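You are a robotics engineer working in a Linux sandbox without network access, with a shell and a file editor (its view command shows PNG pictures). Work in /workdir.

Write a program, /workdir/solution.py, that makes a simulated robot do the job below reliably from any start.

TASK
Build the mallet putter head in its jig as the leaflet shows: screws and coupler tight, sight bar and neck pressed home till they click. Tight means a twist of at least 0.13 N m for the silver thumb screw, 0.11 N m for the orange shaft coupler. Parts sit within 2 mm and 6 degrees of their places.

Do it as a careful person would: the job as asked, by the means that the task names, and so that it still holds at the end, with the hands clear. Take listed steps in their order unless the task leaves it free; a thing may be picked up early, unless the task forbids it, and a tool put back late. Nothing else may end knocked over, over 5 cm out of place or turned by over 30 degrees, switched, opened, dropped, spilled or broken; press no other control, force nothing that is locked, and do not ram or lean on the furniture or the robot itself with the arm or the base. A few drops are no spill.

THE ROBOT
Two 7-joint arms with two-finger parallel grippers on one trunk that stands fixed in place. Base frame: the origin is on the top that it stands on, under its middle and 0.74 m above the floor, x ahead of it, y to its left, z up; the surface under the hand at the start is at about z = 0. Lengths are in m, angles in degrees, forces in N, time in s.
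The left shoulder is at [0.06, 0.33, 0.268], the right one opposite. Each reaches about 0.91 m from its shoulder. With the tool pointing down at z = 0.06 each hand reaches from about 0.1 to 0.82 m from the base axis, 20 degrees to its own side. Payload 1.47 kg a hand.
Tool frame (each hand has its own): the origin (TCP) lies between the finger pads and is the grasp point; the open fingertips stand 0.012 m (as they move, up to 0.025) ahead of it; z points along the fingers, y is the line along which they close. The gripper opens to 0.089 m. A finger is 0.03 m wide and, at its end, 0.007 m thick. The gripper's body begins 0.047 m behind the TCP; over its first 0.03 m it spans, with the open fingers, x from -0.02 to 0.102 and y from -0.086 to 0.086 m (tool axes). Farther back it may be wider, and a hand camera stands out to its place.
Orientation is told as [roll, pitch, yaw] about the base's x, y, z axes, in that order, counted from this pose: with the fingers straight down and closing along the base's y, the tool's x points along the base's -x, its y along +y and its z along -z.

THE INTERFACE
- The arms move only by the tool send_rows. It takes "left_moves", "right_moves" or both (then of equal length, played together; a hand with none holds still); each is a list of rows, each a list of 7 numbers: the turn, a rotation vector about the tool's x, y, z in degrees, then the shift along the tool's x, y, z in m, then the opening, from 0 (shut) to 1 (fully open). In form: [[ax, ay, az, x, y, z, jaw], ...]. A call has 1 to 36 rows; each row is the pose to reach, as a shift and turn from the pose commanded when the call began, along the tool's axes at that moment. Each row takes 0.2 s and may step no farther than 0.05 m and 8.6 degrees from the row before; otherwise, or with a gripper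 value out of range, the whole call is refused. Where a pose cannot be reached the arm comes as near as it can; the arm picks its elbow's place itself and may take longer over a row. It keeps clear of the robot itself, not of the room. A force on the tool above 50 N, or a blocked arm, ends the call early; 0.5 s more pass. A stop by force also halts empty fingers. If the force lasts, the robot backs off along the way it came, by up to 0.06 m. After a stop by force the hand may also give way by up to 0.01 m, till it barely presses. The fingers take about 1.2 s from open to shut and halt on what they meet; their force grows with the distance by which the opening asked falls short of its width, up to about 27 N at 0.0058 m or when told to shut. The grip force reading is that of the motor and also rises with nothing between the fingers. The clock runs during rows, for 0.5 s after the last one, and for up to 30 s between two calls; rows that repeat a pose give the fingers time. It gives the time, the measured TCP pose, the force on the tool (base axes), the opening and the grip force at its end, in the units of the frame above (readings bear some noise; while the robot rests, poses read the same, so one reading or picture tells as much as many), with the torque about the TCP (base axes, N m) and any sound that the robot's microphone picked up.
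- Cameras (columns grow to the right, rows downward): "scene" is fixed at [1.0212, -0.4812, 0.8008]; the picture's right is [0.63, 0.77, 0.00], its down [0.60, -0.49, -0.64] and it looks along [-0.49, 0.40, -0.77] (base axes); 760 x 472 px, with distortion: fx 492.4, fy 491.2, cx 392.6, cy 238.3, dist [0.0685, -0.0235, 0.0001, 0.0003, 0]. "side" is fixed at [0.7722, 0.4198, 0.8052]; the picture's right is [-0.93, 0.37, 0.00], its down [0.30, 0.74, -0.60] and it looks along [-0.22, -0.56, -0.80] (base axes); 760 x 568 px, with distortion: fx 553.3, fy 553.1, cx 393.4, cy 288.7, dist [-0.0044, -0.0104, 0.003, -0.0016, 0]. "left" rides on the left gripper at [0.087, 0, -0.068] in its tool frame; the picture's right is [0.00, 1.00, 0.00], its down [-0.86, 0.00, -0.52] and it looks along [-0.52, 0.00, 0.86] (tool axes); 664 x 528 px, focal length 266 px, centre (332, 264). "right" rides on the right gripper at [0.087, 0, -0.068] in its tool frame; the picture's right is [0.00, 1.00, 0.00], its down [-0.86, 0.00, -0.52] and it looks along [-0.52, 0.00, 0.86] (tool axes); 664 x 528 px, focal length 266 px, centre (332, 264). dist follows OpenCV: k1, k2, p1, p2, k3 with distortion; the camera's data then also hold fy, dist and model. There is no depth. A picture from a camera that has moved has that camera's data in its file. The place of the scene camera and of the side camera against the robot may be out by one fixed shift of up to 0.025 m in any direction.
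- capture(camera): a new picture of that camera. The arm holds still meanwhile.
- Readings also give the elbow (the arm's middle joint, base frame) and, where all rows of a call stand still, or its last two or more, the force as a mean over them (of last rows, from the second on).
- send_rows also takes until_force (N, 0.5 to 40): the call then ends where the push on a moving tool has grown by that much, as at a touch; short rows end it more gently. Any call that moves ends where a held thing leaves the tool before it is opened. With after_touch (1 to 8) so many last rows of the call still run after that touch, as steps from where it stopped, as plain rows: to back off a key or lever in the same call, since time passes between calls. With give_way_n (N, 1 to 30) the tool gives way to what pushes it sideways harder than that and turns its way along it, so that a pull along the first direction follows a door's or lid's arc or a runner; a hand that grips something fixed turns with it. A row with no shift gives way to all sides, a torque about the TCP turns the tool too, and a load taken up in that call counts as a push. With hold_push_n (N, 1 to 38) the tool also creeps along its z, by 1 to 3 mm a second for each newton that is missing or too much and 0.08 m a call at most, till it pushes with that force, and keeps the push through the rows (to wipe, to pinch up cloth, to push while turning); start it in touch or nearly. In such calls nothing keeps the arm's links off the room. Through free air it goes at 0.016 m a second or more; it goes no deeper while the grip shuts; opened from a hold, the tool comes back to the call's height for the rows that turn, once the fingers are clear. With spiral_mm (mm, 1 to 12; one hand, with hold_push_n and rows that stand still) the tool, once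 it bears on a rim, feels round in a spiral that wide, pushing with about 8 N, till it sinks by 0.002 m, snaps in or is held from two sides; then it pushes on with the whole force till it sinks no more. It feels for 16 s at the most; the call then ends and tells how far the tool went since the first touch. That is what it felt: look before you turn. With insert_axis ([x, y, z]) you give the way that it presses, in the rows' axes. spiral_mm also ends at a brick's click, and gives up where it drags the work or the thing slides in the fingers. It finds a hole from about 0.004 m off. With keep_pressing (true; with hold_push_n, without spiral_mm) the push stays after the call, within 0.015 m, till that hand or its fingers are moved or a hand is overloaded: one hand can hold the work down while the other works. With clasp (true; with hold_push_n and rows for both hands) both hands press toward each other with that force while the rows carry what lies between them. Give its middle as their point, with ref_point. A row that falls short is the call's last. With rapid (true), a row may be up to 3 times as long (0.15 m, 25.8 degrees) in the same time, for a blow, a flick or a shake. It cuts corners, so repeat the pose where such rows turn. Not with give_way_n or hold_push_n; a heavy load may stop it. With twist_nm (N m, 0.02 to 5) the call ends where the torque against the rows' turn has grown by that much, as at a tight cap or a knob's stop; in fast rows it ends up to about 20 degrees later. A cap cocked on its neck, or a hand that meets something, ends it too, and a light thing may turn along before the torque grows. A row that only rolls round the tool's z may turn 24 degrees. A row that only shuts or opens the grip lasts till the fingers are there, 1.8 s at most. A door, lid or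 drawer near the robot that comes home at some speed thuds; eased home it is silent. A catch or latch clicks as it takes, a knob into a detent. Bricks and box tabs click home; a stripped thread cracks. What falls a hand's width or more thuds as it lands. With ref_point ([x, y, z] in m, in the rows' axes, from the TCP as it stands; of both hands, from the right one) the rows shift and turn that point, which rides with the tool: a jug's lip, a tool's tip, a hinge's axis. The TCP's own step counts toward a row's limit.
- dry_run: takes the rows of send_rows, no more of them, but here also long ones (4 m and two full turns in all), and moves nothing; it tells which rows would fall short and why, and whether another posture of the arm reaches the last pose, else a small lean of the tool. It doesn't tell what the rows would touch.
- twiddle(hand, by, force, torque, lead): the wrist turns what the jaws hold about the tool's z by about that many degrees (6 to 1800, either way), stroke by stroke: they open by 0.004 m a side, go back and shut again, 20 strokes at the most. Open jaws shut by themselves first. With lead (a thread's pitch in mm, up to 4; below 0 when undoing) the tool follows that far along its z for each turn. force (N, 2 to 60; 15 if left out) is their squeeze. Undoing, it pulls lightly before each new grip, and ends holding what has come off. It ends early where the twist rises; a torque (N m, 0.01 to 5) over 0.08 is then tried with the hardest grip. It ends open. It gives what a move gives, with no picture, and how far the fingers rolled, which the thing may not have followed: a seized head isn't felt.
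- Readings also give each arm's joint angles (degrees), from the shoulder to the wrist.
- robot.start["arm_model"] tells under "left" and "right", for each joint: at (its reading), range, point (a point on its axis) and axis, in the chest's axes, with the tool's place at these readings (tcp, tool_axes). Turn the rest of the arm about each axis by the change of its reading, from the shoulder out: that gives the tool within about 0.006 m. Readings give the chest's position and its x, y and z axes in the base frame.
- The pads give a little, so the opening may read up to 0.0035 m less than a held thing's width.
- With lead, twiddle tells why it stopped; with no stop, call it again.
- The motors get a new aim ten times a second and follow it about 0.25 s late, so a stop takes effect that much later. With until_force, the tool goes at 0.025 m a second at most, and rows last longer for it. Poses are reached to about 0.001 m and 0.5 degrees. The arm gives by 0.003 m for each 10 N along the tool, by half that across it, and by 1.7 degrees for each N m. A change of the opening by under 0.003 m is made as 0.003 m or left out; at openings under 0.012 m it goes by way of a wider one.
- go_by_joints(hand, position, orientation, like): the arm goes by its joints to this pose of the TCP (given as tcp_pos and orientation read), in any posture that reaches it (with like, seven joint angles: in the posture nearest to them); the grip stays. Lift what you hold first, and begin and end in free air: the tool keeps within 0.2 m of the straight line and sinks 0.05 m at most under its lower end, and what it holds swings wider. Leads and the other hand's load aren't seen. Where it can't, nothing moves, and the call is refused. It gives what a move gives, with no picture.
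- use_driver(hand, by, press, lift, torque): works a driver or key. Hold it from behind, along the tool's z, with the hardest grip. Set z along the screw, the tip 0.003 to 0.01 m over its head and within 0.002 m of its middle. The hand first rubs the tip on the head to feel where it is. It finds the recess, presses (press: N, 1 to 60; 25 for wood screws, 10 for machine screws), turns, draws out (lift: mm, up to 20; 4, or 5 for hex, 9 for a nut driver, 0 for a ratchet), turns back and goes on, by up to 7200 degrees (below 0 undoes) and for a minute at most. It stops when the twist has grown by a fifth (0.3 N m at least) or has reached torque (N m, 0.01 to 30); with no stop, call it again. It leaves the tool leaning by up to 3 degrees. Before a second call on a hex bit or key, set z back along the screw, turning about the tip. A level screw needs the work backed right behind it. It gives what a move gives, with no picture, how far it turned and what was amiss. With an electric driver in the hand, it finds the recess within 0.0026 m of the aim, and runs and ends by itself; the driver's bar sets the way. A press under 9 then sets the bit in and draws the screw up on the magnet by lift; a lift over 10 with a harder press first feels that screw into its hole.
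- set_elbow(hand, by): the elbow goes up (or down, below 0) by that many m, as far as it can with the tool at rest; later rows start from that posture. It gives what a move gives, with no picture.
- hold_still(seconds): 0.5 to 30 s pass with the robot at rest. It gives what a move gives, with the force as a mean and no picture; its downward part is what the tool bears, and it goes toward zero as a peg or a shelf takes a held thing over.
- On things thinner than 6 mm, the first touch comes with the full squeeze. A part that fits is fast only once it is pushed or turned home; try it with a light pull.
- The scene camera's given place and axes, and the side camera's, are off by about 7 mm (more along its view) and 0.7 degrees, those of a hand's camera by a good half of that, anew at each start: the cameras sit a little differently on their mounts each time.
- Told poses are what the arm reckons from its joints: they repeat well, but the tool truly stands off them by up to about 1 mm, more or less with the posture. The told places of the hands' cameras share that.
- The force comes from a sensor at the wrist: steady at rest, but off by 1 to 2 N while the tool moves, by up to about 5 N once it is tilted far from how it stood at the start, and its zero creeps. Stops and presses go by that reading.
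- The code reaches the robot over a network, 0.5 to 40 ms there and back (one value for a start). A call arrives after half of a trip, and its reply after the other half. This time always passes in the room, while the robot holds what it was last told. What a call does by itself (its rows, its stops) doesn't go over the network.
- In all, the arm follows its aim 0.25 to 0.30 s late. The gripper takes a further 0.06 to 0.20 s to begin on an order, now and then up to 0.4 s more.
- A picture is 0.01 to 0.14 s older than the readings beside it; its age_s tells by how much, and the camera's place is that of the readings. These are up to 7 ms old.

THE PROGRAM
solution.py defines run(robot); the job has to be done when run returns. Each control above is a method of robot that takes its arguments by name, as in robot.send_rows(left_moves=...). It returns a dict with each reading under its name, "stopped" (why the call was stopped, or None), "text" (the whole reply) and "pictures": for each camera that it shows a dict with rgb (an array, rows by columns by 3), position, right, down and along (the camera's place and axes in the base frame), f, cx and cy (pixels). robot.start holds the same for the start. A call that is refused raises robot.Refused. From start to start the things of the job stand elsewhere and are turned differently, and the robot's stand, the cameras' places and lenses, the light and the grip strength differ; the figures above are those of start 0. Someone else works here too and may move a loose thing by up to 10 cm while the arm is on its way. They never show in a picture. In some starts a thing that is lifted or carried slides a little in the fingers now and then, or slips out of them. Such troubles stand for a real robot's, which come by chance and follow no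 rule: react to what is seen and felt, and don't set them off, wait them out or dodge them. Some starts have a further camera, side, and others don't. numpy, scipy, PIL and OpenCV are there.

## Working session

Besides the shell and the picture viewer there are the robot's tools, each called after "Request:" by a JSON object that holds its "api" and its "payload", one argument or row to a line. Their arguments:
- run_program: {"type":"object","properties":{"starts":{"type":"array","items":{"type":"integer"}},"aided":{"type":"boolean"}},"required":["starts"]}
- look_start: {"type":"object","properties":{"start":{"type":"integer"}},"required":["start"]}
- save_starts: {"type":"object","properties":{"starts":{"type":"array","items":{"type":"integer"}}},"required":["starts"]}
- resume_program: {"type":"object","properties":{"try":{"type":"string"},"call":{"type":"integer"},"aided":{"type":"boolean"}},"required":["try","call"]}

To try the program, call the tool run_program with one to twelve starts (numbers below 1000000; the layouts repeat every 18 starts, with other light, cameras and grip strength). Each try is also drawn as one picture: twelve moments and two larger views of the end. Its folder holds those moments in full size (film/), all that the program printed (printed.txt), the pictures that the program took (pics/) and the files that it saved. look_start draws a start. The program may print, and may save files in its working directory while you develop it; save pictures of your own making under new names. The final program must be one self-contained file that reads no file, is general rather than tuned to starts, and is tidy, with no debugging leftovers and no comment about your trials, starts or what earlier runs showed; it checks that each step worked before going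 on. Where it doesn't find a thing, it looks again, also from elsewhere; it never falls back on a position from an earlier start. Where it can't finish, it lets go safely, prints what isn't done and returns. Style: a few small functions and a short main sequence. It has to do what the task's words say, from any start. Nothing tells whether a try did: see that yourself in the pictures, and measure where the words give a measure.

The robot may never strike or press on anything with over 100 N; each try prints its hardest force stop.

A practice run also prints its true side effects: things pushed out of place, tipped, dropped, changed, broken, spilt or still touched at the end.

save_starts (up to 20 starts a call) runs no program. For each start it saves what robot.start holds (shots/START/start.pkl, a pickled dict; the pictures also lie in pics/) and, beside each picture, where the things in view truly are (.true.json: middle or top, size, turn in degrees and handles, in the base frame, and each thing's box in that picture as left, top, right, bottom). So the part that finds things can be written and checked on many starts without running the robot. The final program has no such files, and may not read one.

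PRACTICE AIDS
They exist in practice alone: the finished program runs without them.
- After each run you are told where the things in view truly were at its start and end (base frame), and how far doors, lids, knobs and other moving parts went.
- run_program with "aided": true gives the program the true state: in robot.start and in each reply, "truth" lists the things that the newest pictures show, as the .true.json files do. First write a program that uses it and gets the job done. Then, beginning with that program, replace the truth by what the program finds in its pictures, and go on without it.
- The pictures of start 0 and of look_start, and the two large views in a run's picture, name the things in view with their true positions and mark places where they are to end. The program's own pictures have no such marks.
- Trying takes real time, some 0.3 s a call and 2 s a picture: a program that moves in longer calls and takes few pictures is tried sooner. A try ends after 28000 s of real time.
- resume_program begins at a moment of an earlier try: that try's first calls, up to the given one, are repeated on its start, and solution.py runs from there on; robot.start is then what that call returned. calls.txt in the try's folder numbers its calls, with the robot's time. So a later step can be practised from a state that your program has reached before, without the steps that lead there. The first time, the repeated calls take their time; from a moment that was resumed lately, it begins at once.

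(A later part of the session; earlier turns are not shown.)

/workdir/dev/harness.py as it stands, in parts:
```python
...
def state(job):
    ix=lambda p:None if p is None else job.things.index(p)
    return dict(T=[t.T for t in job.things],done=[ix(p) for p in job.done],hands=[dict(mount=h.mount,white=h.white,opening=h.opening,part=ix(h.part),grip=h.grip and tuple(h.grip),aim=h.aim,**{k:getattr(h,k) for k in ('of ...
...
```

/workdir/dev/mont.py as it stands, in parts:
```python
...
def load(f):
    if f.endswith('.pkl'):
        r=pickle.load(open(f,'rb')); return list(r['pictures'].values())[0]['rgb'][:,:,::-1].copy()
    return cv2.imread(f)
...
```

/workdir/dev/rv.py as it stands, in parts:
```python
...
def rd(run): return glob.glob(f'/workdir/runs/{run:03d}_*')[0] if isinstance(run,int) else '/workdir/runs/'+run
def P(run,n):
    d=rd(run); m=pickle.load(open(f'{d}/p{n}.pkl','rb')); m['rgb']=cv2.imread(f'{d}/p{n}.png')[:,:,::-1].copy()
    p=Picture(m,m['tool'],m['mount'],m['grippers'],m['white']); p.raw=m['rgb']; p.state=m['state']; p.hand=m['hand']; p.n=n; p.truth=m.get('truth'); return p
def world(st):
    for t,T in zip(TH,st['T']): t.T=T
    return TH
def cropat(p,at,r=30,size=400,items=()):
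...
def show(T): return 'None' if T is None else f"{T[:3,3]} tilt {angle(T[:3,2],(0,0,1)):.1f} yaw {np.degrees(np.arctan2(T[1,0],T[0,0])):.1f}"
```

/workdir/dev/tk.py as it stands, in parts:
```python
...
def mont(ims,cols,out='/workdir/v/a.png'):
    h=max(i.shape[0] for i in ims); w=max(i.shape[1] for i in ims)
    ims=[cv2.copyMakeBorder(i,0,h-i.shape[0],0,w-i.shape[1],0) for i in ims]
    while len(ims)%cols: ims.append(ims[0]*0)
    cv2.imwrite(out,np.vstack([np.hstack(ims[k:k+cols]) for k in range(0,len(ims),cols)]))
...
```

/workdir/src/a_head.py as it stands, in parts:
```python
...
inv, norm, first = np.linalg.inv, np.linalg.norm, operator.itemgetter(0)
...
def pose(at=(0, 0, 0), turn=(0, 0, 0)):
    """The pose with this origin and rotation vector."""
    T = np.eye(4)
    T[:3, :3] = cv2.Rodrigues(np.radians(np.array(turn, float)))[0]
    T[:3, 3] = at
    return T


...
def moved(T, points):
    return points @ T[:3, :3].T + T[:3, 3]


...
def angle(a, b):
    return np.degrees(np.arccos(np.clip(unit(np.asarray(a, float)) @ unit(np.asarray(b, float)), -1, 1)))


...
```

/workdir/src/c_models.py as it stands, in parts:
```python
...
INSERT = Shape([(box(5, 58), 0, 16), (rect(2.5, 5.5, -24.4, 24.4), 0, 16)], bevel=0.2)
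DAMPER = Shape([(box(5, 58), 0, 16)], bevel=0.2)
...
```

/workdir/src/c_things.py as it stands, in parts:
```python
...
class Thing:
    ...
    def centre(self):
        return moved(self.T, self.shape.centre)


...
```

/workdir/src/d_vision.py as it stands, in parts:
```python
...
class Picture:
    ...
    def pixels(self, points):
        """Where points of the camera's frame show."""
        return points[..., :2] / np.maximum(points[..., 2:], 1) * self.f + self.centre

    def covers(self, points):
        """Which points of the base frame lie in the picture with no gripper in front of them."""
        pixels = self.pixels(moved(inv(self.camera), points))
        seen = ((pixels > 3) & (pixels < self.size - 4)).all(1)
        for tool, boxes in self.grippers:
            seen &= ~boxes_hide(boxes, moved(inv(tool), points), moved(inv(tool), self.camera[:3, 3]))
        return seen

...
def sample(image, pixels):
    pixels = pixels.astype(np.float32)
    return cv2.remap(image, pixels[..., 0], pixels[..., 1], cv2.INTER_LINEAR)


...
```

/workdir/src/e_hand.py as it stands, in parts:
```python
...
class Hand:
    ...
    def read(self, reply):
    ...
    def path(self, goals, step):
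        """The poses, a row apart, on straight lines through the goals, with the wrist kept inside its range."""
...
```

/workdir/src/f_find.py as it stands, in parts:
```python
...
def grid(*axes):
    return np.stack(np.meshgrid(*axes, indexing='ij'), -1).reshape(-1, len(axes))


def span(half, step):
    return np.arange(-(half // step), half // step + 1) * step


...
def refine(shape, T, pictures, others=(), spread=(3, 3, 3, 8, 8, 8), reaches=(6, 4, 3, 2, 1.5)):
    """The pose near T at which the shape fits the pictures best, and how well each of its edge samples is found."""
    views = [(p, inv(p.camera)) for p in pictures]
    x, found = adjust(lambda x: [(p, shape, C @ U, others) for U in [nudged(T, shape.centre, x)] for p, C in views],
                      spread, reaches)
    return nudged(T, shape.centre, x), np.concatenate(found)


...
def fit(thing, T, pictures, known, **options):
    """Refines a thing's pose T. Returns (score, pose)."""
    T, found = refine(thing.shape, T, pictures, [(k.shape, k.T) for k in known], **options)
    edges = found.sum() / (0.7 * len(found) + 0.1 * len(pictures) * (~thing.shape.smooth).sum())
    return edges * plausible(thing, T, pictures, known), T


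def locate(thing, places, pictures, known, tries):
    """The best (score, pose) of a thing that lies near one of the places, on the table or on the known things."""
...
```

```bash
cd /workdir; python3 - <<'E'
import json,glob,collections
c=collections.Counter()
for f in glob.glob('shots/*/pics/*true.json'):
    j=json.load(open(f))
    for t in j['things']: c[t['name']]+=1
print(c); print([k for k in j])
E
grep -h 'find ' runs/011_start17/log.txt; grep -h "out of reach\|short by" runs/011_*/log.txt | cut -c1-330
```

```text
Counter({'gold putter weight': 144, 'blue putter weight': 144, 'silver thumb screw': 144, 'white face insert': 72, 'red damper strip': 72, 'green crown plate': 72, 'black ferrule': 72, 'white sight bar': 72, 'gray putter neck': 72, 'orange shaft coupler': 72, 'mallet head': 68, 'putter leaflet': 64, 'putter weight board': 40, 'putter jig': 28, 'putter neck board': 16})
['time_s', 'things']
[8] find jig 0.84 [479.7  39.3  -2.3] tilt 0.4 yaw 0.1
[30] find weight board 0.70 [ 499.9 -219.7   -2. ] tilt 0.1 yaw 0.1
[30] find crown 0.76 [ 464.8 -120.9   14. ] tilt 10.4 yaw 134.8
[30] find damper 1.03 [ 408.3 -360.6   -0.7] tilt 2.0 yaw -4.9
[30] find blue weight 1.00 [ 524.3 -380.7    6.2] tilt 87.9 yaw 74.8
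[30] find blue weight 0.93 [ 593.8 -145.3   -1.9] tilt 2.2 yaw -51.2
[30] find gold weight 0.91 [ 418.5 -224.2    8.1] tilt 3.7 yaw 37.4
[30] find gold weight 0.93 [ 617.5 -335.3   -1.6] tilt 2.0 yaw 48.8
[30] find face insert 0.99 [ 602.9 -228.     3.7] tilt 84.8 yaw 176.2
[35] find jig 0.66 [478.3  39.2   0.3] tilt 0.8 yaw 0.0
[57] find neck board 0.53 [508.1 248.   -0.2] tilt 0.5 yaw 2.6
[57] find neck 0.51 [468.3 246.9  11.7] tilt 0.2 yaw 2.1
[57] find ferrule 0.57 [419.2 174.3   0.2] tilt 0.9 yaw -13.0
[57] find coupler 0.64 [554.6 326.3  18.3] tilt 89.5 yaw -166.5
[57] find sight bar 0.69 [569.2 298.1  10. ] tilt 0.7 yaw 150.4
[57] find thumb screw 0.45 [590.2 203.2  21.2] tilt 96.3 yaw 5.7
[57] find thumb screw 0.41 [509.2 207.9  21.2] tilt 94.9 yaw 12.8
[339] find neck board 0.56 [507.9 247.9  -0.4] tilt 0.6 yaw 2.6
[339] find neck 0.50 [467.5 246.   11.4] tilt 1.0 yaw 3.6
[339] find ferrule 0.55 [419.2 174.6   0.4] tilt 2.2 yaw -74.7
[339] find coupler 0.58 [555.3 326.8  19.4] tilt 90.1 yaw -138.3
[339] find sight bar 0.70 [569.3 298.1   9.5] tilt 0.7 yaw -29.6
[339] find thumb screw 0.41 [509.4 207.5  21.1] tilt 94.4 yaw 16.6
  505 t=1124.0 send_rows r  p=[505.1 111.  152.7] o=[  -0.8    4.4 -130.3] F=[0.1 0.6 0.8] M=[-0.09, 0.02, 0.02] w=17.7/28.0 right hand out of reach, approached as far as the arm can: row 13 (row 13: joint 1 at its end (1 is at the shoulder); short by 0.005 m and 7.0 degrees) 
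  509 t=1128.6 send_rows r  p=[504.8 107.8 188. ] o=[  -0.9    4.5 -130.2] F=[0.1 0.9 0.8] M=[-0.13, 0.03, 0.01] w=26.7/0.1 right hand out of reach, approached as far as the arm can: row 1 (row 1: joint 1 at its end (1 is at the shoulder); short by 0.03 m and 0.0 degrees) 
```

```bash
cd /workdir; python3 - <<'E'
import pickle
s=pickle.load(open('shots/0/start.pkl','rb'))
for h in 'left','right':
    m=s['arm_model'][h]
    print(h,[k for k in m] if isinstance(m,dict) else '')
    for j in m['joints']: print(j)
print(s['text'][:600])
E
sed -n '/ 484 t=/,/ 505 t=/p' runs/011_start5/log.txt | cut -c1-130;  cat shots/0/pics/000_side.true.json | python3 -c "
import json,sys
for t in json.load(sys.stdin)['things']:
    if 'jig' in t['name'] or 'head' in t['name']: print(t)"
```

```text
left ['at', 'range', 'point', 'axis', 'slides', 'tcp', 'tool_axes']
  484 t=1089.9 send_rows l  p=[485.7 509.   65.2] o=[  -0.1   -0.1 -106. ] F=[-1.3  0.1 -0.1] M=[0.0, -0.2, 0.02] w=26.7/0.0 
[485] locate coupler 0.82 [489.9 525.5  10.3] tilt 90.5 yaw 96.0 moved [ 0.3  0.4 -0.3]
[485] grip coupler 5.7 w14.2+8 tilt90 at[-20.8   0.   -2. ] final=False -> w19+8 tilt0 at[ 0.   0.  42.8] final=True
  486 t=1091.8 send_rows l  p=[490.5 527.2  55.7] o=[  -0.3    0.5 -105.6] F=[-1.3  0.1  0. ] M=[0.0, -0.2, 0.02] w=22.9/0.0 
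  487 t=1093.5 send_rows l {'until_force': 5} p=[490.4 526.3  30.9] o=[  -0.3    0.5 -105.6] F=[-1.2  0.1  0.2] M=[0.0, -0.19, 0.0
  488 t=1094.9 send_rows l  p=[490.9 527.1  31. ] o=[  -0.3    0.5 -105.6] F=[-1.4  0.1  0.1] M=[0.01, -0.21, 0.02] w=13.9/27.9 
  489 t=1096.1 send_rows l  p=[490.7 526.7  50.5] o=[  -0.4    0.5 -105.6] F=[-1.1  0.1 -0.2] M=[0.0, -0.17, 0.02] w=13.9/27.4 
[489] CHECKPOINT picked coupler real 2095 cpu 70
  490 t=1099.6 send_rows l  p=[498.  139.7 182.8] o=[  20.7  -43.  -104.5] F=[-1.3  0.2 -0.3] M=[0.01, -0.14, 0.16] w=13.9/28.1 
  491 t=1106.3 send_rows r  p=[476.6  29.9 260.9] o=[ 20.6  43.4 -75.4] F=[0.3 0.3 0.6] M=[-0.09, 0.04, 0.05] w=88.3/0.0 
  492 t=1107.5 send_rows r  p=[518.3  68.8 261.1] o=[ 21.1  43.  -75.1] F=[0.2 0.7 0.8] M=[-0.14, 0.03, 0.02] w=88.3/0.0 
  494 t=1108.7 send_rows r  p=[440.8  68.6 240.4] o=[ 20.9  43.4 -75.6] F=[0.3 0.7 0.8] M=[-0.16, 0.04, 0.03] w=88.3/0.0 
  496 t=1110.0 send_rows r  p=[487.8  71.8 219.9] o=[ 20.8  43.4 -75.5] F=[0.4 0.7 0.9] M=[-0.16, 0.06, 0.04] w=88.3/0.1 
[497] refine in hand_over share 0.61 n=444 moved [-0.3 -0.8 -0.5] [-0.5  0.  -0. ] [501.1 122.8 169.4] tilt 46.5 yaw -75.7
  498 t=1111.6 send_rows r  p=[489.5  79.4 213.1] o=[ 20.8  42.5 -75.5] F=[0.1 0.4 0.8] M=[-0.12, 0.03, 0.03] w=26.7/0.1 
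  499 t=1113.1 send_rows r {'until_force': 5} p=[493.4  92.5 198.4] o=[ 20.8  42.5 -75.5] F=[0.2 0.6 0.8] M=[-0.15, 0.03, 0.03] w=
  500 t=1114.7 send_rows r  p=[493.3  92.5 198.4] o=[ 20.7  42.5 -75.5] F=[0.  0.5 0.7] M=[-0.13, 0.06, 0.12] w=17.7/27.8 
  501 t=1116.1 send_rows l  p=[498.2 139.7 182.9] o=[  20.8  -42.9 -104.5] F=[-1.3  0.2  0.1] M=[0.02, -0.12, 0.16] w=22.0/0.0 
  502 t=1117.4 send_rows l  p=[491.2 168.1 210.5] o=[  20.8  -42.8 -104.6] F=[-1.3  0.5  0. ] M=[-0.01, -0.13, 0.16] w=22.0/0.0 
  503 t=1118.6 send_rows l  p=[482.5 203.9 244.4] o=[  20.9  -42.8 -104.6] F=[-1.5  0.2  0.2] M=[0.03, -0.14, 0.18] w=22.0/0.1 
  504 t=1120.8 send_rows l  p=[500.3 509.6 228.2] o=[ -0.1  -0.3 -90.1] F=[-1.3  0.3  0.4] M=[-0.04, -0.21, 0.02] w=22.0/0.0 
  505 t=1124.0 send_rows r  p=[505.1 111.  152.7] o=[  -0.8    4.4 -130.3] F=[0.1 0.6 0.8] M=[-0.09, 0.02, 0.02] w=17.7/28.0 rightTraceback (most recent call last):
  File "<stdin>", line 6, in <module>
KeyError: 'joints'
```

```bash
cd /workdir; python3 - <<'E'
import pickle,numpy as np
np.set_printoptions(precision=3,suppress=True,linewidth=160)
s=pickle.load(open('shots/0/start.pkl','rb'))
for h in 'left','right':
    m=s['arm_model'][h]
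    for k in m: print(h,k,np.array(m[k]).tolist())
E
grep -h -o '{[^{]*\(jig\|mallet\)[^}]*}' <(cat shots/0/pics/*true.json | tr -d '\n ' ) | head -3
```

```text
left at [48.99, -16.55, -11.12, 119.81, -3.14, 76.51, -140.89]
left range [[-175.0, 175.0], [-116.0, 118.0], [-175.0, 175.0], [-3.0, 181.0], [-175.0, 175.0], [-95.0, 178.0], [-175.0, 175.0]]
left point [[0.06, 0.33, 0.0], [0.06, 0.33, 0.0], [0.0052, 0.393, 0.2809], [0.0453, 0.3624, 0.2956], [0.3206, 0.1444, 0.2907], [0.3206, 0.1444, 0.2907], [0.3794, 0.0964, 0.1937]]
left axis [[0.0, 0.0, -1.0], [0.7546, 0.6562, 0.0], [0.187, -0.215, -0.9586], [0.6192, 0.7833, -0.0549], [-0.7547, 0.613, 0.2339], [0.6302, 0.7765, -0.0016], [0.0015, 0.0009, 1.0]]
left slides [False, False, False, False, False, False, False]
left tcp [0.3792, 0.0963, 0.0439]
left tool_axes [[-1.0, -0.0009, 0.0015], [-0.0009, 1.0, -0.0009], [-0.0015, -0.0009, -1.0]]
right at [-59.04, -36.37, 47.23, 130.39, 26.5, 77.55, 155.86]
right range [[-175.0, 175.0], [-116.0, 118.0], [-175.0, 175.0], [-3.0, 181.0], [-175.0, 175.0], [-95.0, 178.0], [-175.0, 175.0]]
right point [[0.06, -0.33, 0.0], [0.06, -0.33, 0.0], [-0.0294, -0.181, 0.236], [0.0184, -0.1858, 0.2571], [0.3515, -0.2971, 0.2512], [0.3515, -0.2971, 0.2512], [0.4209, -0.3281, 0.1543]]
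right axis [[0.0, 0.0, 1.0], [0.8576, 0.5144, 0.0], [-0.305, 0.5085, 0.8052], [0.2784, 0.8562, -0.4353], [0.8913, -0.3991, -0.215], [0.4088, 0.9126, 0.0006], [0.0008, 0.0003, -1.0]]
right slides [False, False, False, False, False, False, False]
right tcp [0.421, -0.3281, 0.0045]
right tool_axes [[-1.0, -0.0002, -0.0008], [-0.0002, 1.0, 0.0003], [0.0008, 0.0003, -1.0]]
```

```bash
cd /workdir; cat > /tmp/a.py <<'E'
exec(open('/workdir/dev/rv.py').read())
import re
ims=[]
for s in 0,2,3,5,12,17:
    r=f'011_start{s}'; L=open(f'runs/{r}/log.txt').read()
    n=int(re.search(r'\[(\d+)\] locate face insert',L)[1])
    ck=int(re.search(r'\[(\d+)\] CHECKPOINT setup',L)[1]); T=pickle.load(open(f'runs/{r}/ck{ck}.pkl','rb'))['T'][3]
    ns=sorted(int(os.path.basename(f)[1:-4]) for f in glob.glob(f'runs/{r}/p*.pkl'))
    for k in [m for m in ns if m<=n][-3:]:
        ims.append(cropat(P(r,k),moved(T,INSERT.centre),36,320))
ims=[ims[3*j+i] for i in range(3) for j in range(6)]
mont(ims,6)
E
python3 /tmp/a.py; for n in 0 1 2 3 4 5 6 7 8 9 10 11 12 13 14 15 16 17; do python3 - <<E
import json,glob
s={}
for f in glob.glob('shots/$n/pics/*true.json'):
    for t in json.load(open(f))['things']: s[(t['name'],tuple(t.get('centre',t.get('top'))))]=t
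print($n,' '.join(f"{t['name'].split()[-1][:4]}:{t['tilt']}" for t in s.values() if t.get('tilt',0)>3))
E
done
```

```text
0 plat:13 scre:97 scre:97 coup:90
1 weig:90 plat:5 scre:97 scre:97 coup:90
2 scre:97 scre:97 coup:90
3 weig:180 inse:180 scre:97 scre:97 bar:180 coup:90
4 weig:180 scre:67 scre:67 coup:90
5 weig:90 inse:180 ferr:90 scre:97 scre:97 coup:90
6 weig:90 plat:11 scre:97 scre:97 coup:90
7 inse:15 stri:14 plat:10 ferr:90 scre:97 scre:97 coup:71
8 plat:11 scre:67 scre:66 coup:90
9 weig:180 scre:180 scre:97 coup:76
10 weig:180 plat:11 scre:97 scre:97 bar:180 coup:90
11 weig:180 plat:16 scre:97 scre:97 bar:18 coup:90
12 weig:90 weig:90 stri:90 ferr:90 scre:97 scre:97 coup:90
13 scre:67 scre:67 coup:90
14 weig:90 inse:19 scre:66 scre:97 coup:90
15 weig:90 ferr:90 scre:97 scre:97 coup:90
16 plat:9 scre:97 scre:97 bar:90 coup:73
17 weig:180 weig:90 inse:90 plat:10 scre:97 scre:97 coup:90
```

View /workdir/v/a.png

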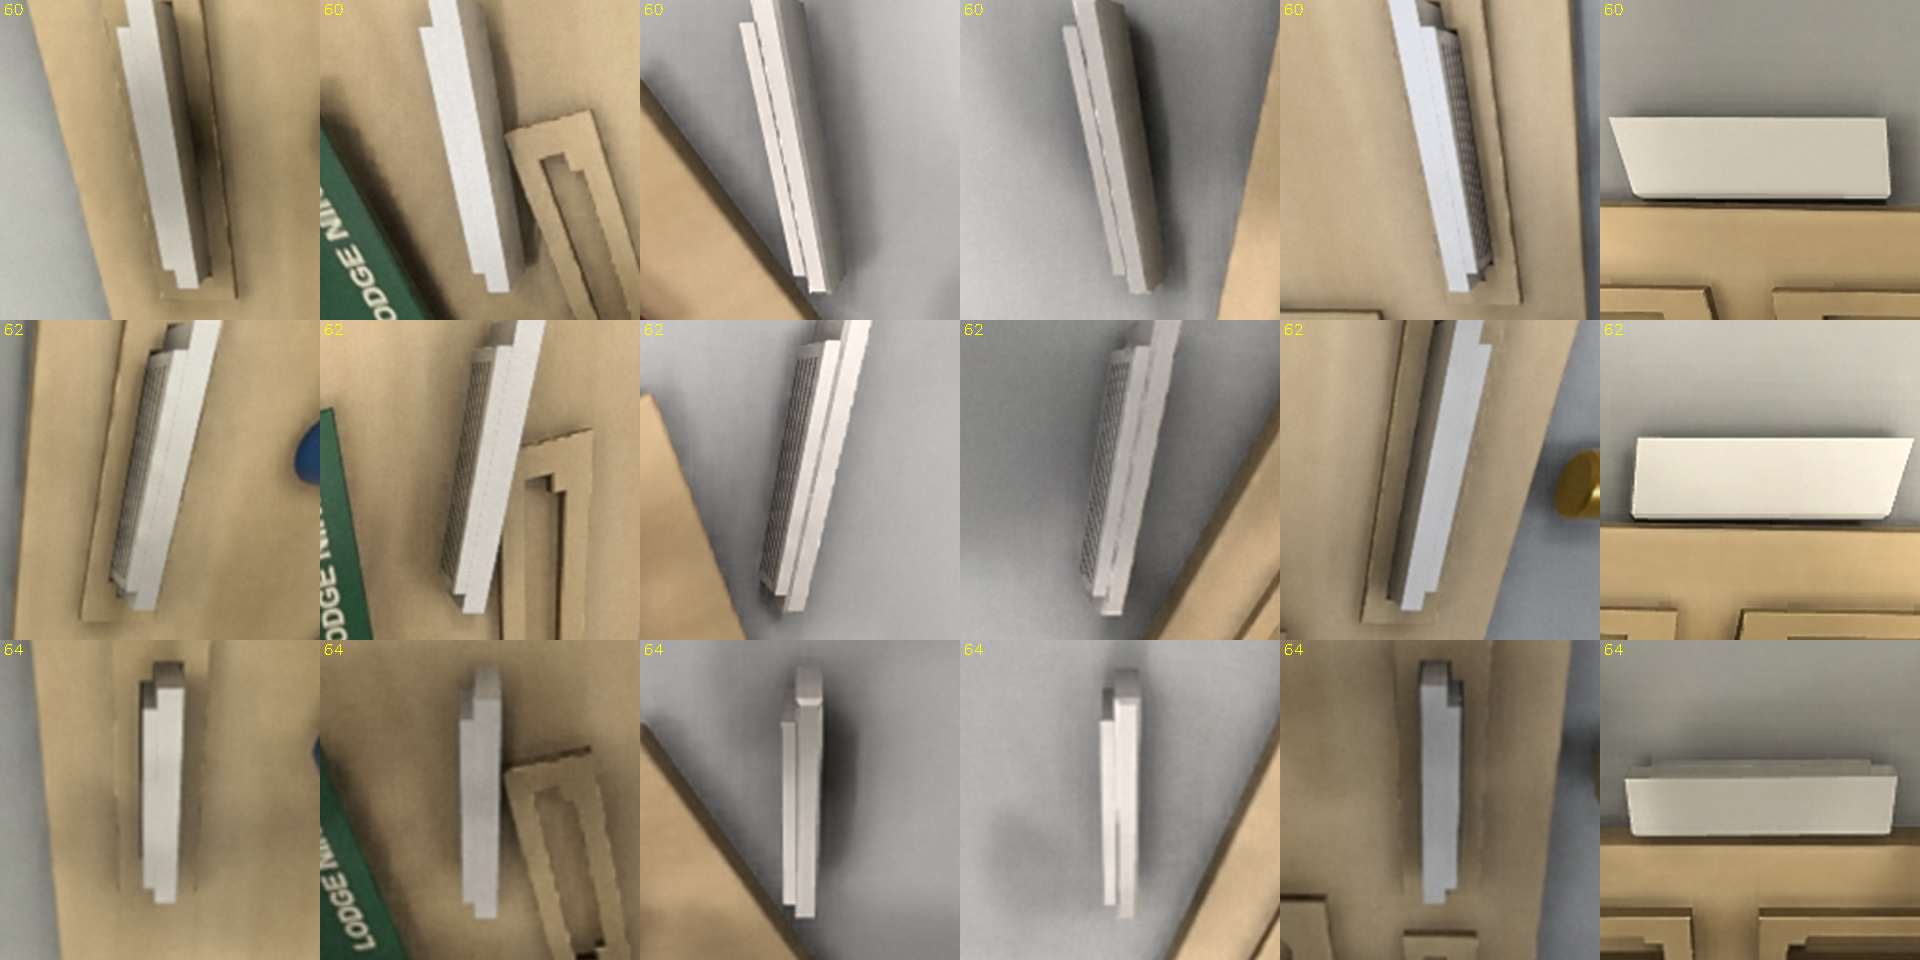

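```bash
cd /workdir; cat > /tmp/a.py <<'E'
exec(open('/workdir/dev/rv.py').read())
import re
ims=[]
def before(r,pat,c=3):
    L=open(f'runs/{r}/log.txt').read(); n=int(re.search(r'\[(\d+)\] '+pat,L)[1])
    ns=sorted(int(os.path.basename(f)[1:-4]) for f in glob.glob(f'runs/{r}/p*.pkl'))
    return [m for m in ns if m<=n][-c:]
for s in 0,2,3,5,12,17:
    r=f'011_start{s}'
    p=P(r,before(r,'CHECKPOINT lined up face insert')[0]); ims.append(cropat(p,moved(p.tool,np.array([0,0,20.])),36,320))
r='011_start12'
ck=int(re.search(r'\[(\d+)\] CHECKPOINT setup',open(f'runs/{r}/log.txt').read())[1]); T=pickle.load(open(f'runs/{r}/ck{ck}.pkl','rb'))['T'][4]
for k in before(r,'locate damper'): ims.append(cropat(P(r,k),moved(T,DAMPER.centre),36,320))
for k in before(r,'refine in hand_over'): p=P(r,k); h=[h for h in p.state['hands'] if h['part']][0]; ims.append(cropat(p,moved(h['aim'],np.array([0,0,15.])),36,320))
r='011_start17'
for k in before(r,'refine in hand_over'): p=P(r,k); h=[h for h in p.state['hands'] if h['part']][0]; ims.append(cropat(p,moved(h['aim'],np.array([0,0,15.])),36,320))
r='011_start3'
for k in before(r,'check face insert'): p=P(r,k);  ims.append(cropat(p,moved(p.state['T'][0],np.array([34,0,31.])),36,320))
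mont(ims,6)
E
python3 /tmp/a.py
```

```text
(no output)
```

View /workdir/v/a.png

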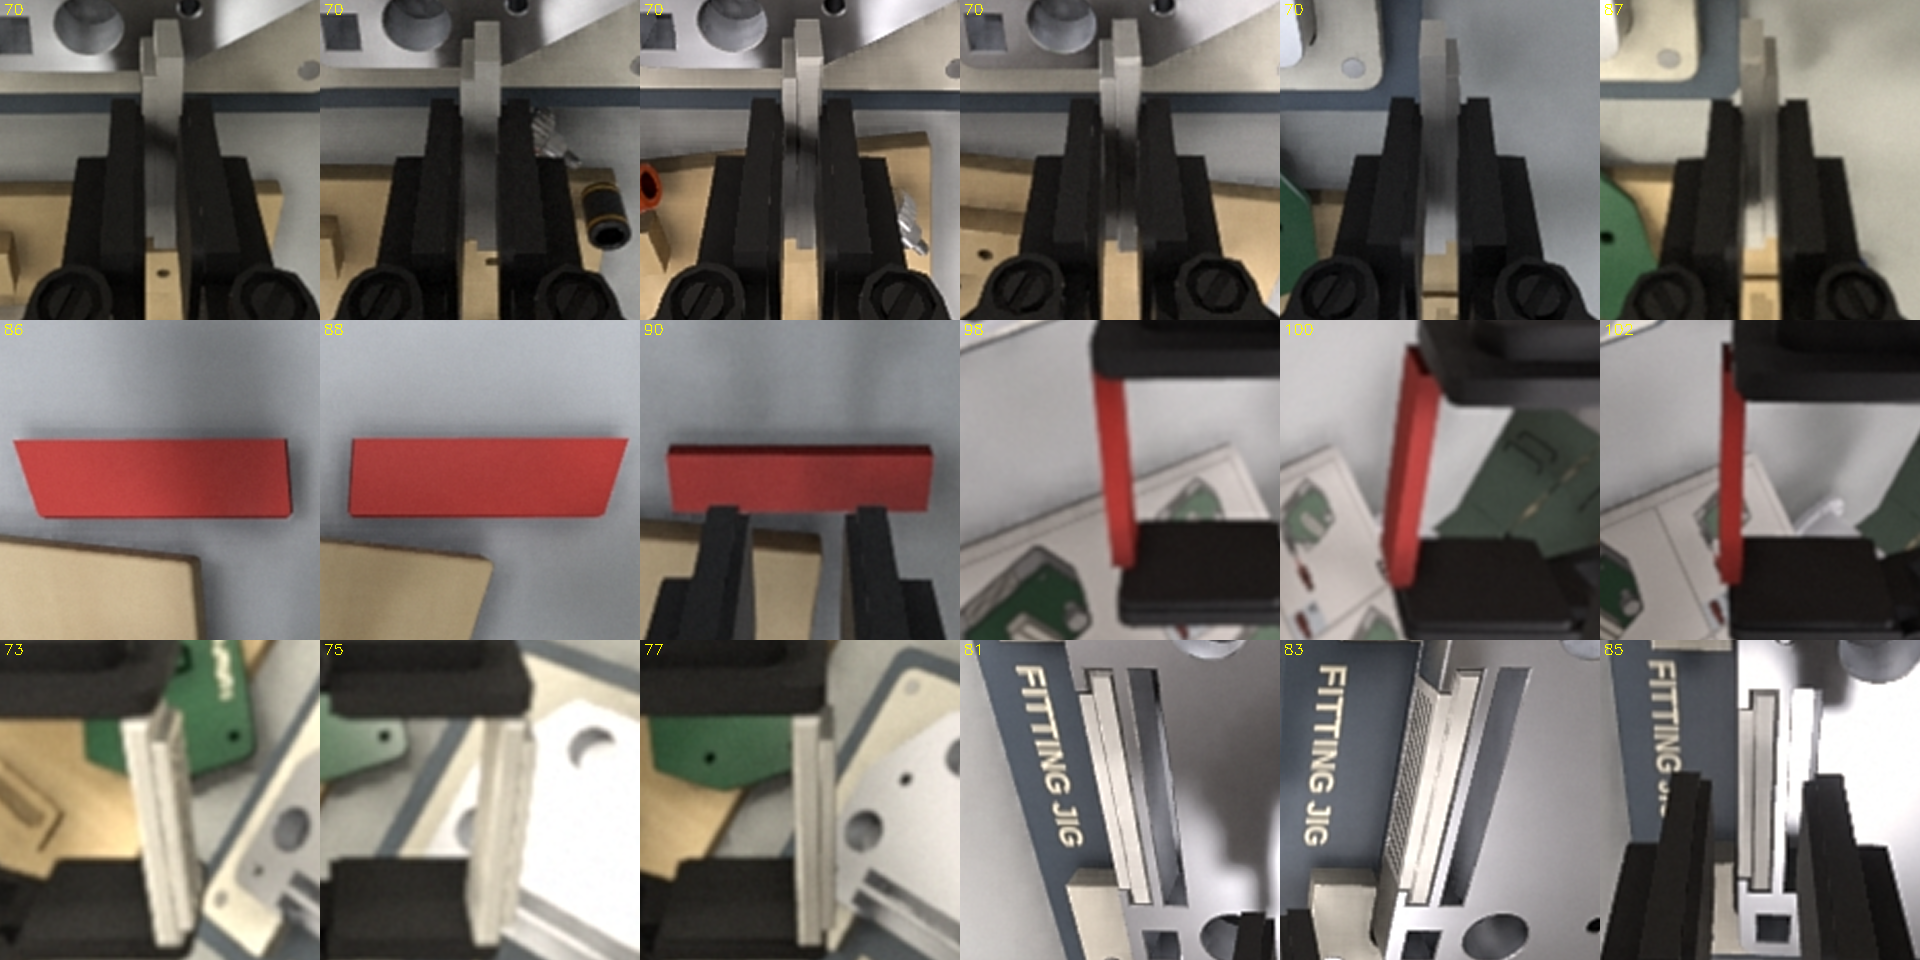

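```bash
cd /workdir; cat > /tmp/a.py <<'E'
exec(open('/workdir/dev/rv.py').read())
import re
ims=[]
def before(r,pat,c=3):
    L=open(f'runs/{r}/log.txt').read(); n=int(re.search(r'\[(\d+)\] '+pat,L)[1])
    ns=sorted(int(os.path.basename(f)[1:-4]) for f in glob.glob(f'runs/{r}/p*.pkl'))
    return [m for m in ns if m<=n][-c:]
for r,k,name in ('011_start12',4,'damper'),('011_start17',3,'face insert'),('011_start3',3,'face insert'):
    ps=[P(r,n) for n in before(r,'locate '+name)]; th=world(ps[0].state); part=th[k]
    s,T=fit(part,part.T,ps,[]); print(s,show(T),T[:3,:3].round(2))
    for p,y in (ps[0],-29),(ps[1],29),(ps[2],29),(ps[2],-29):
        ims.append(cropat(p,moved(T,np.array([0,y*0.85,8.])),13,480))
mont(ims,4)
E
python3 /tmp/a.py
```

```text
0.9041663675433025 [ 467.02 -383.64    2.96] tilt 90.7 yaw -100.6 [[-0.   -1.   -0.08]
 [-0.01 -0.08  1.  ]
 [-1.    0.   -0.01]]
0.9479520716050418 [ 603.26 -228.41    4.18] tilt 89.0 yaw 167.5 [[-0.02  0.01 -1.  ]
 [ 0.   -1.   -0.01]
 [-1.   -0.    0.02]]
0.66313679185172 [ 612.42 -375.52   -0.46] tilt 2.1 yaw 63.0 [[ 0.45 -0.89  0.02]
 [ 0.89  0.45  0.03]
 [-0.04  0.    1.  ]]
```

View /workdir/v/a.png

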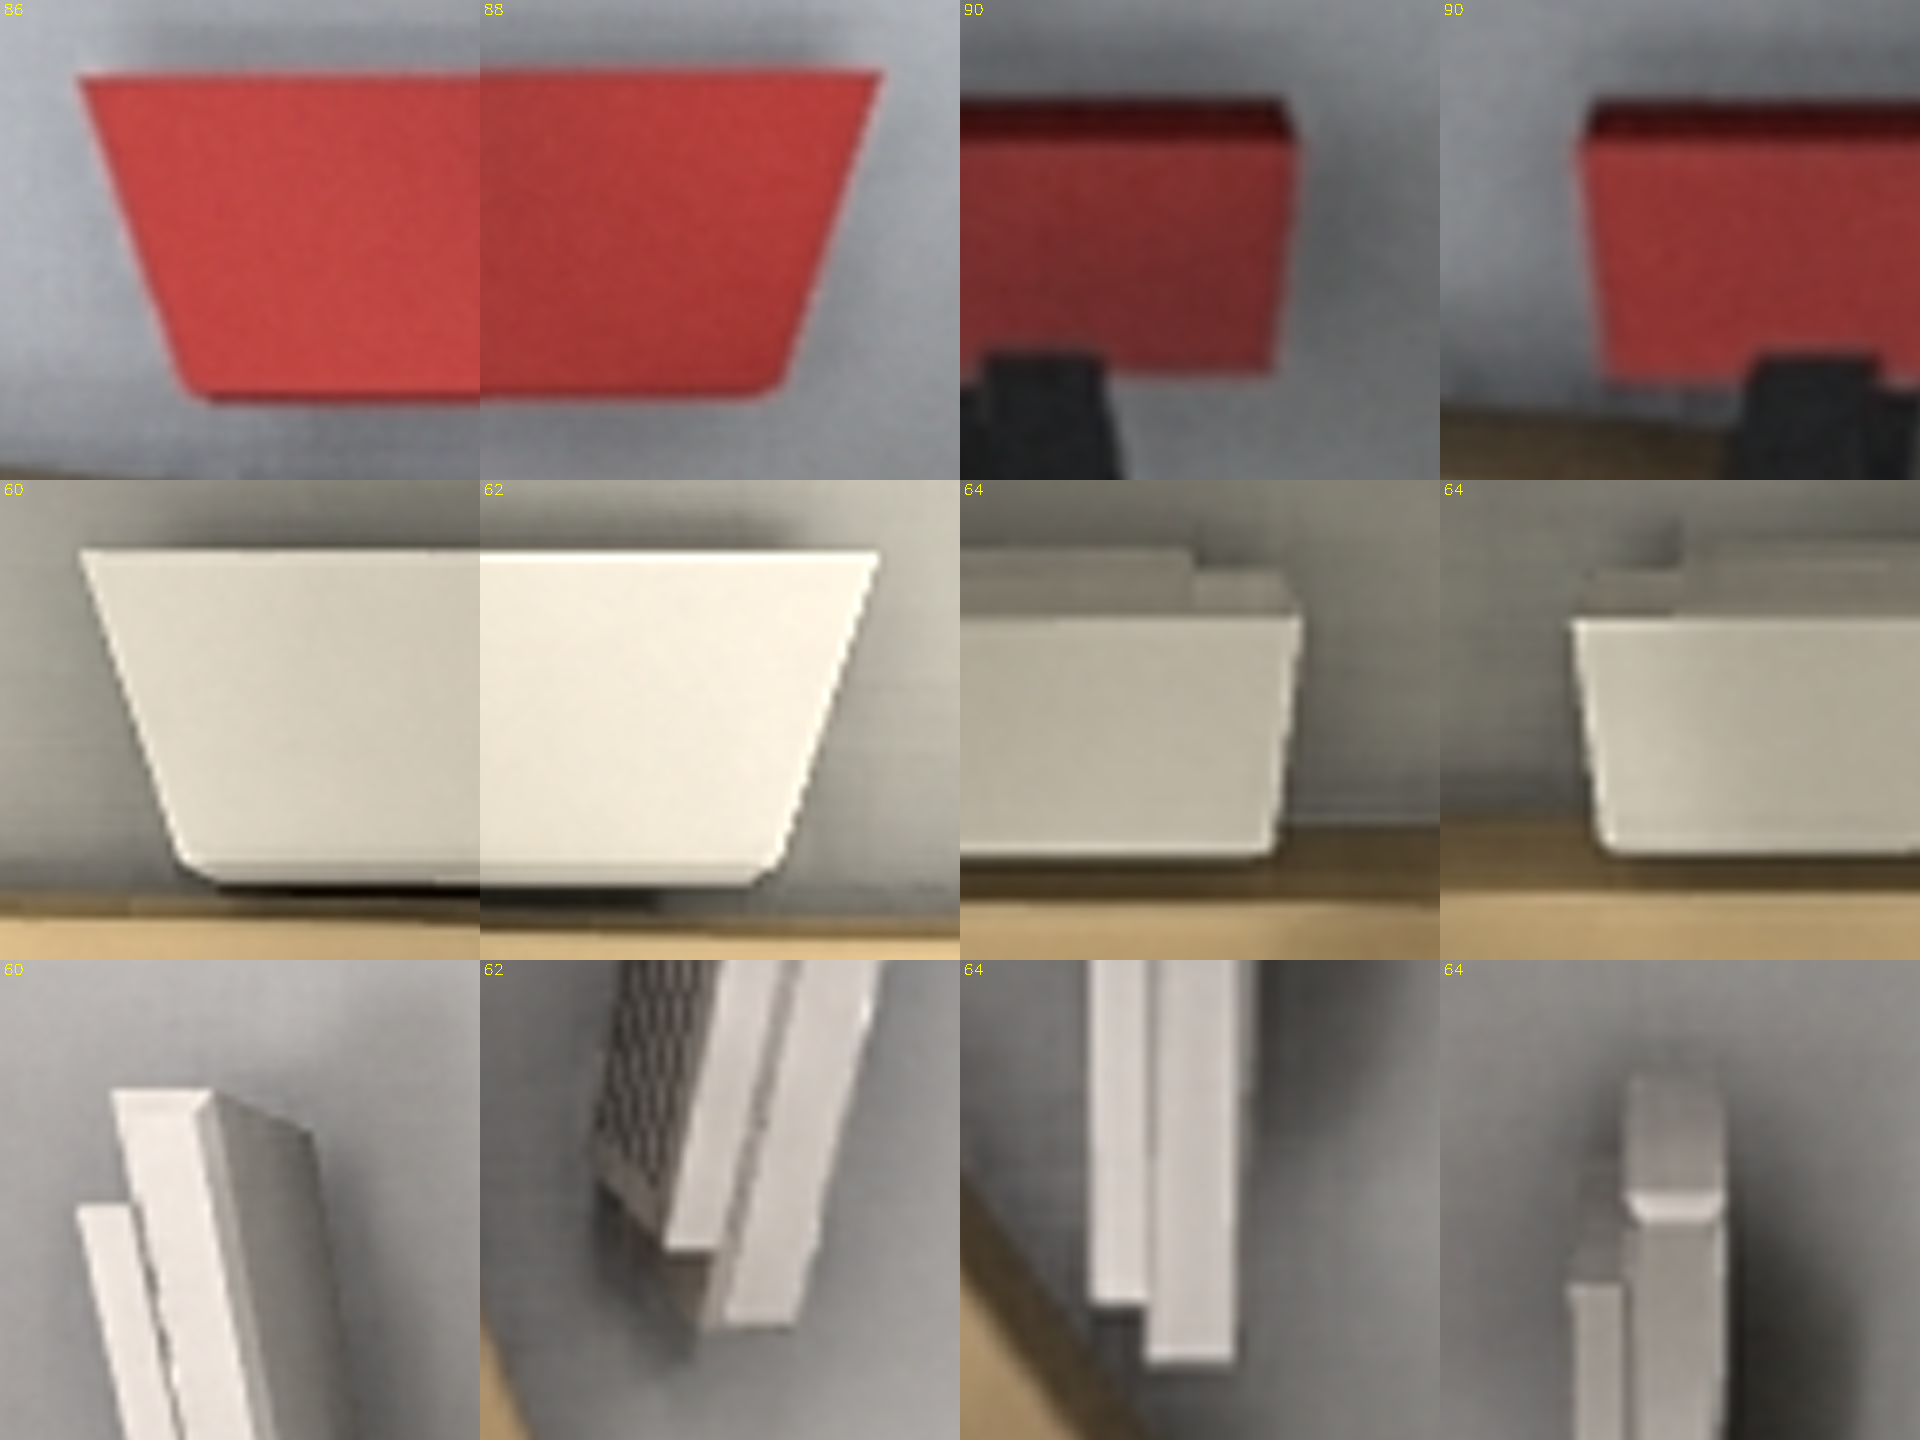

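```bash
cd /workdir; cat >> dev/rv.py <<'E'
import re
def picsof(r): return sorted(int(os.path.basename(f)[1:-4]) for f in glob.glob(f'{rd(r)}/p[0-9]*.pkl'))
def marks(r,pat): return [int(n) for n in re.findall(r'\[(\d+)\] '+pat,open(f'{rd(r)}/log.txt').read())]
def before(r,n,c=3): return [P(r,m) for m in [m for m in picsof(r) if m<=n][-c:]]
E
cat > /tmp/a.py <<'E'
exec(open('/workdir/dev/rv.py').read())
ims=[]
for r in '011_start5','011_start12','011_start17','011_start3':
  for name in 'blue weight','gold weight','ferrule':
    for n in marks(r,'locate '+name):
        ps=before(r,n); th=world(ps[0].state)
        part=min([t for t in th if t.name==name and t.T is not None],key=lambda t:norm(t.centre[:2]-ps[2].tool[:2,3]))
        if 30<angle(part.T[:3,2],(0,0,1))<150: 
            print(r,name,n); ims+=[cropat(p,part.centre,15,320) for p in ps]
mont(ims,6)
E
python3 /tmp/a.py
```

```text
011_start5 blue weight 107
011_start5 ferrule 429
011_start12 blue weight 159
011_start12 gold weight 201
011_start17 blue weight 135
```

View /workdir/v/a.png

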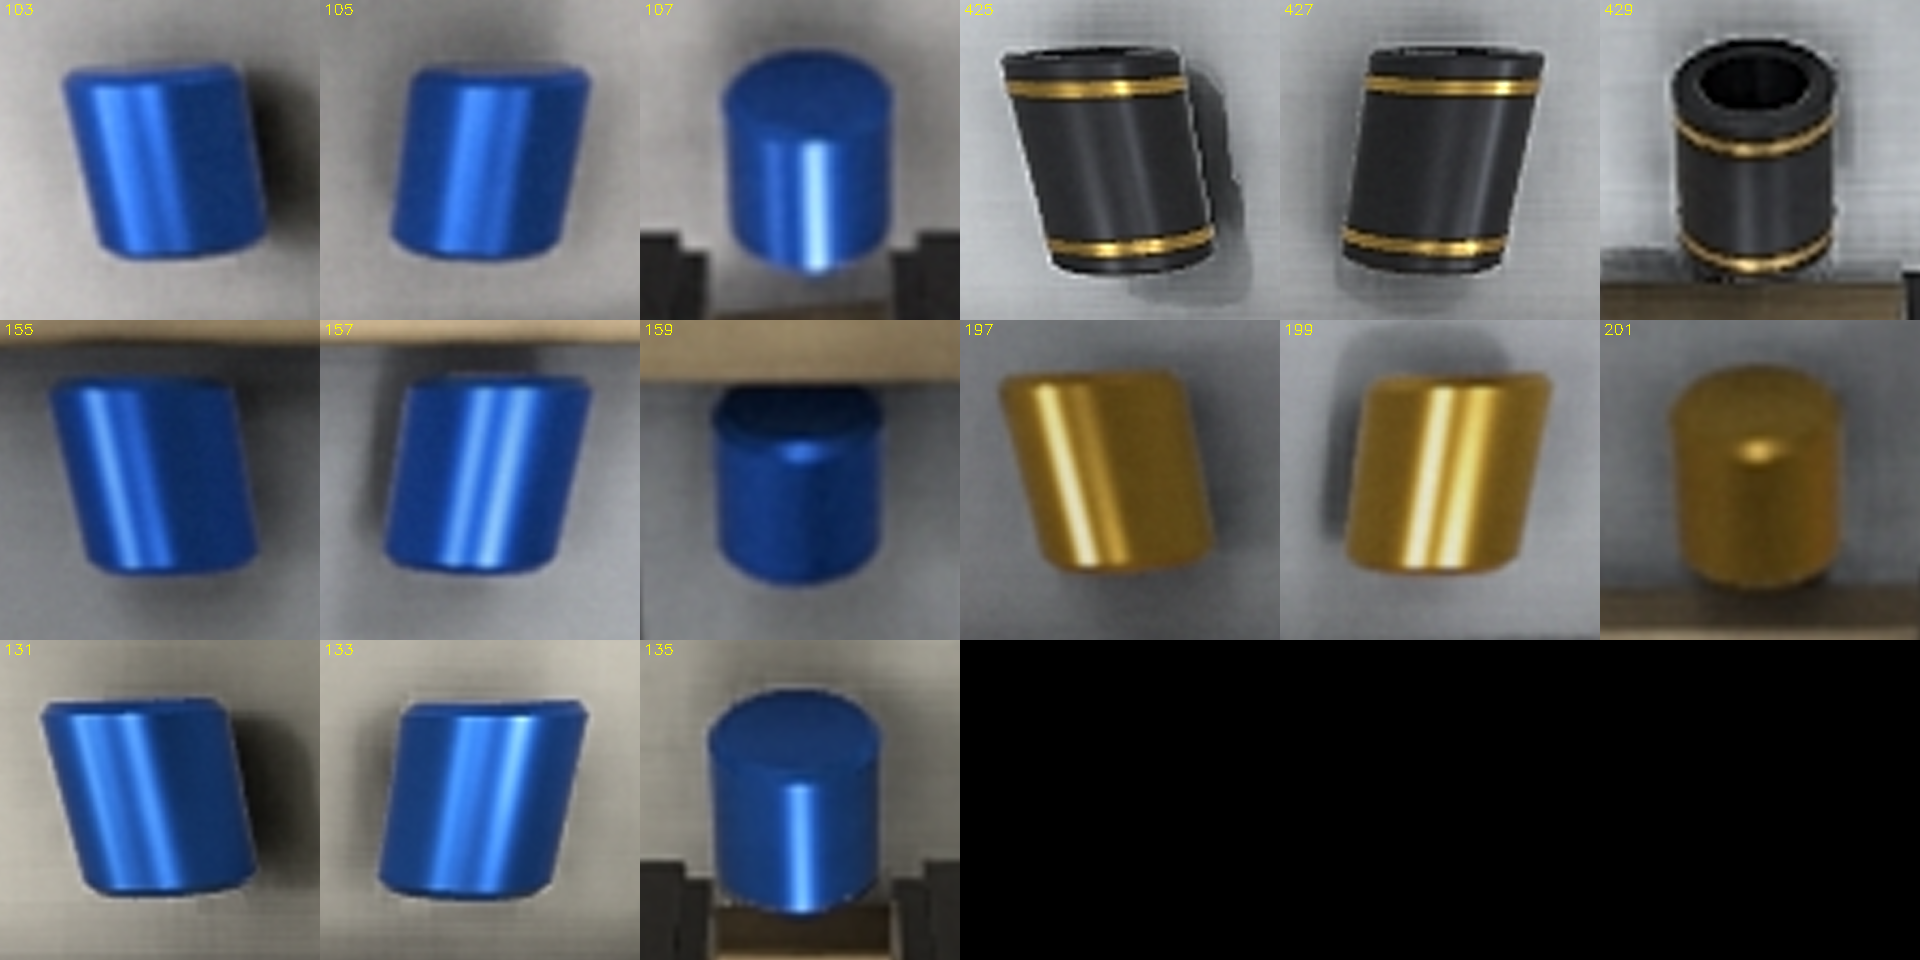

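```bash
cd /workdir; cat > /tmp/a.py <<'E'
exec(open('/workdir/dev/rv.py').read())
def colours(picture,T,points): return sample(picture.rgb, picture.pixels(moved(inv(picture.camera) @ T, points))).astype(float)
def seam(T,p):
    pts=grid(2.5+span(1.7,0.2),span(20,2),[0]).reshape(-1,21,3)
    shade=np.log(colours(p,T,pts).mean((1,2)))
    return (np.minimum(np.maximum.accumulate(shade),np.maximum.accumulate(shade[::-1])[::-1])-shade).max()
def corner(T,p,d=.35):
    x=2.5*np.sign(T[2,0]); out=[]
    for s in -1,1:
        pts=np.array([[(x,s*(29-a),b) for a,b in ((-1.5,-1.5),(2.5,2.5),(d,2.5),(2.5,d),(d,d))]])
        if not p.covers(moved(T,pts[0])).all(): out.append(np.nan); continue
        c=colours(p,T,pts)[0]; c=c-c[0]; _,_,a,b,k=np.clip(c@c[1]/(c[1]@c[1]+100),0,1); out.append(a*b-k)
    return np.array(out)
FL=pose((0,0,16),(180,0,0))
for s in 0,2,3,5,12,17:
  r=f'011_start{s}'
  for k,name in (3,'face insert'),(4,'damper'):
    ps=before(r,marks(r,'locate '+name)[0]); part=world(ps[0].state)[k]
    sc,T=locate(part,[part.centre],ps,[],4)
    if abs(T[2,2])>.7:
        if T[2,2]>0: T=T@FL
        print(s,name,'seam',np.array([seam(T,p) for p in ps])*100)
    else:
      for d in .2,.35,.5:
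        for U in T,T@FL: print(s,name,'corner',d,U[:3,2],np.concatenate([corner(U,p,d) for p in ps]))
    if marks(r,'refine in hand_over') and (s,k) in ((12,4),(17,3)):
        ps=before(r,marks(r,'refine in hand_over')[0])
        h=[h for h in ps[0].state['hands'] if h['part']][0]; T,_=refine(part.shape,h['aim']@inv(h['grip'][1]),ps)
        if T[:3,2]@ps[0].tool[:3,2]<0: T=T@FL
        print('  handover seam',np.array([seam(T,p) for p in ps])*100)
E
timeout 500 python3 /tmp/a.py
```

```text
0 face insert seam [0.5  1.68 0.44]
0 damper seam [0.1  0.   0.09]
2 face insert seam [0.67 1.67 0.93]
2 damper seam [0.   0.66 0.22]
3 face insert seam [18.96 20.4  10.63]
3 damper seam [0.09 0.45 1.15]
5 face insert seam [12.53  8.02  5.28]
5 damper seam [14.52  0.74  0.  ]
12 face insert seam [1.99 0.98 0.6 ]
12 damper corner 0.2 [ 0.08 -1.   -0.02] [ 0.42  0.16  0.11  0.14 -0.    0.04]
12 damper corner 0.2 [-0.08  1.    0.02] [0.14 0.1  0.06 0.09 0.09 0.13]
12 damper corner 0.35 [ 0.08 -1.   -0.02] [ 0.38  0.2   0.18  0.14 -0.01  0.04]
12 damper corner 0.35 [-0.08  1.    0.02] [0.14 0.07 0.05 0.05 0.04 0.09]
12 damper corner 0.5 [ 0.08 -1.   -0.02] [ 0.29  0.22  0.22  0.15 -0.01  0.03]
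12 damper corner 0.5 [-0.08  1.    0.02] [ 0.1   0.04  0.03  0.03 -0.04  0.04]
  handover seam [0. 0. 0.]
17 face insert corner 0.2 [ 1.    0.01 -0.02] [0.08 0.01 0.18 0.   0.03 0.  ]
17 face insert corner 0.2 [-1.   -0.01  0.02] [-0.08  0.07 -0.06 -0.02 -0.06 -0.02]
17 face insert corner 0.35 [ 1.    0.01 -0.02] [0.34 0.16 0.27 0.24 0.07 0.  ]
17 face insert corner 0.35 [-1.   -0.01  0.02] [-0.12  0.09 -0.01 -0.08 -0.06 -0.12]
17 face insert corner 0.5 [ 1.    0.01 -0.02] [0.45 0.33 0.35 0.18 0.1  0.  ]
17 face insert corner 0.5 [-1.   -0.01  0.02] [-0.08  0.04 -0.03 -0.03 -0.01 -0.06]
  handover seam [1.12 0.   6.41]
17 damper seam [0.46 0.03 0.  ]
```

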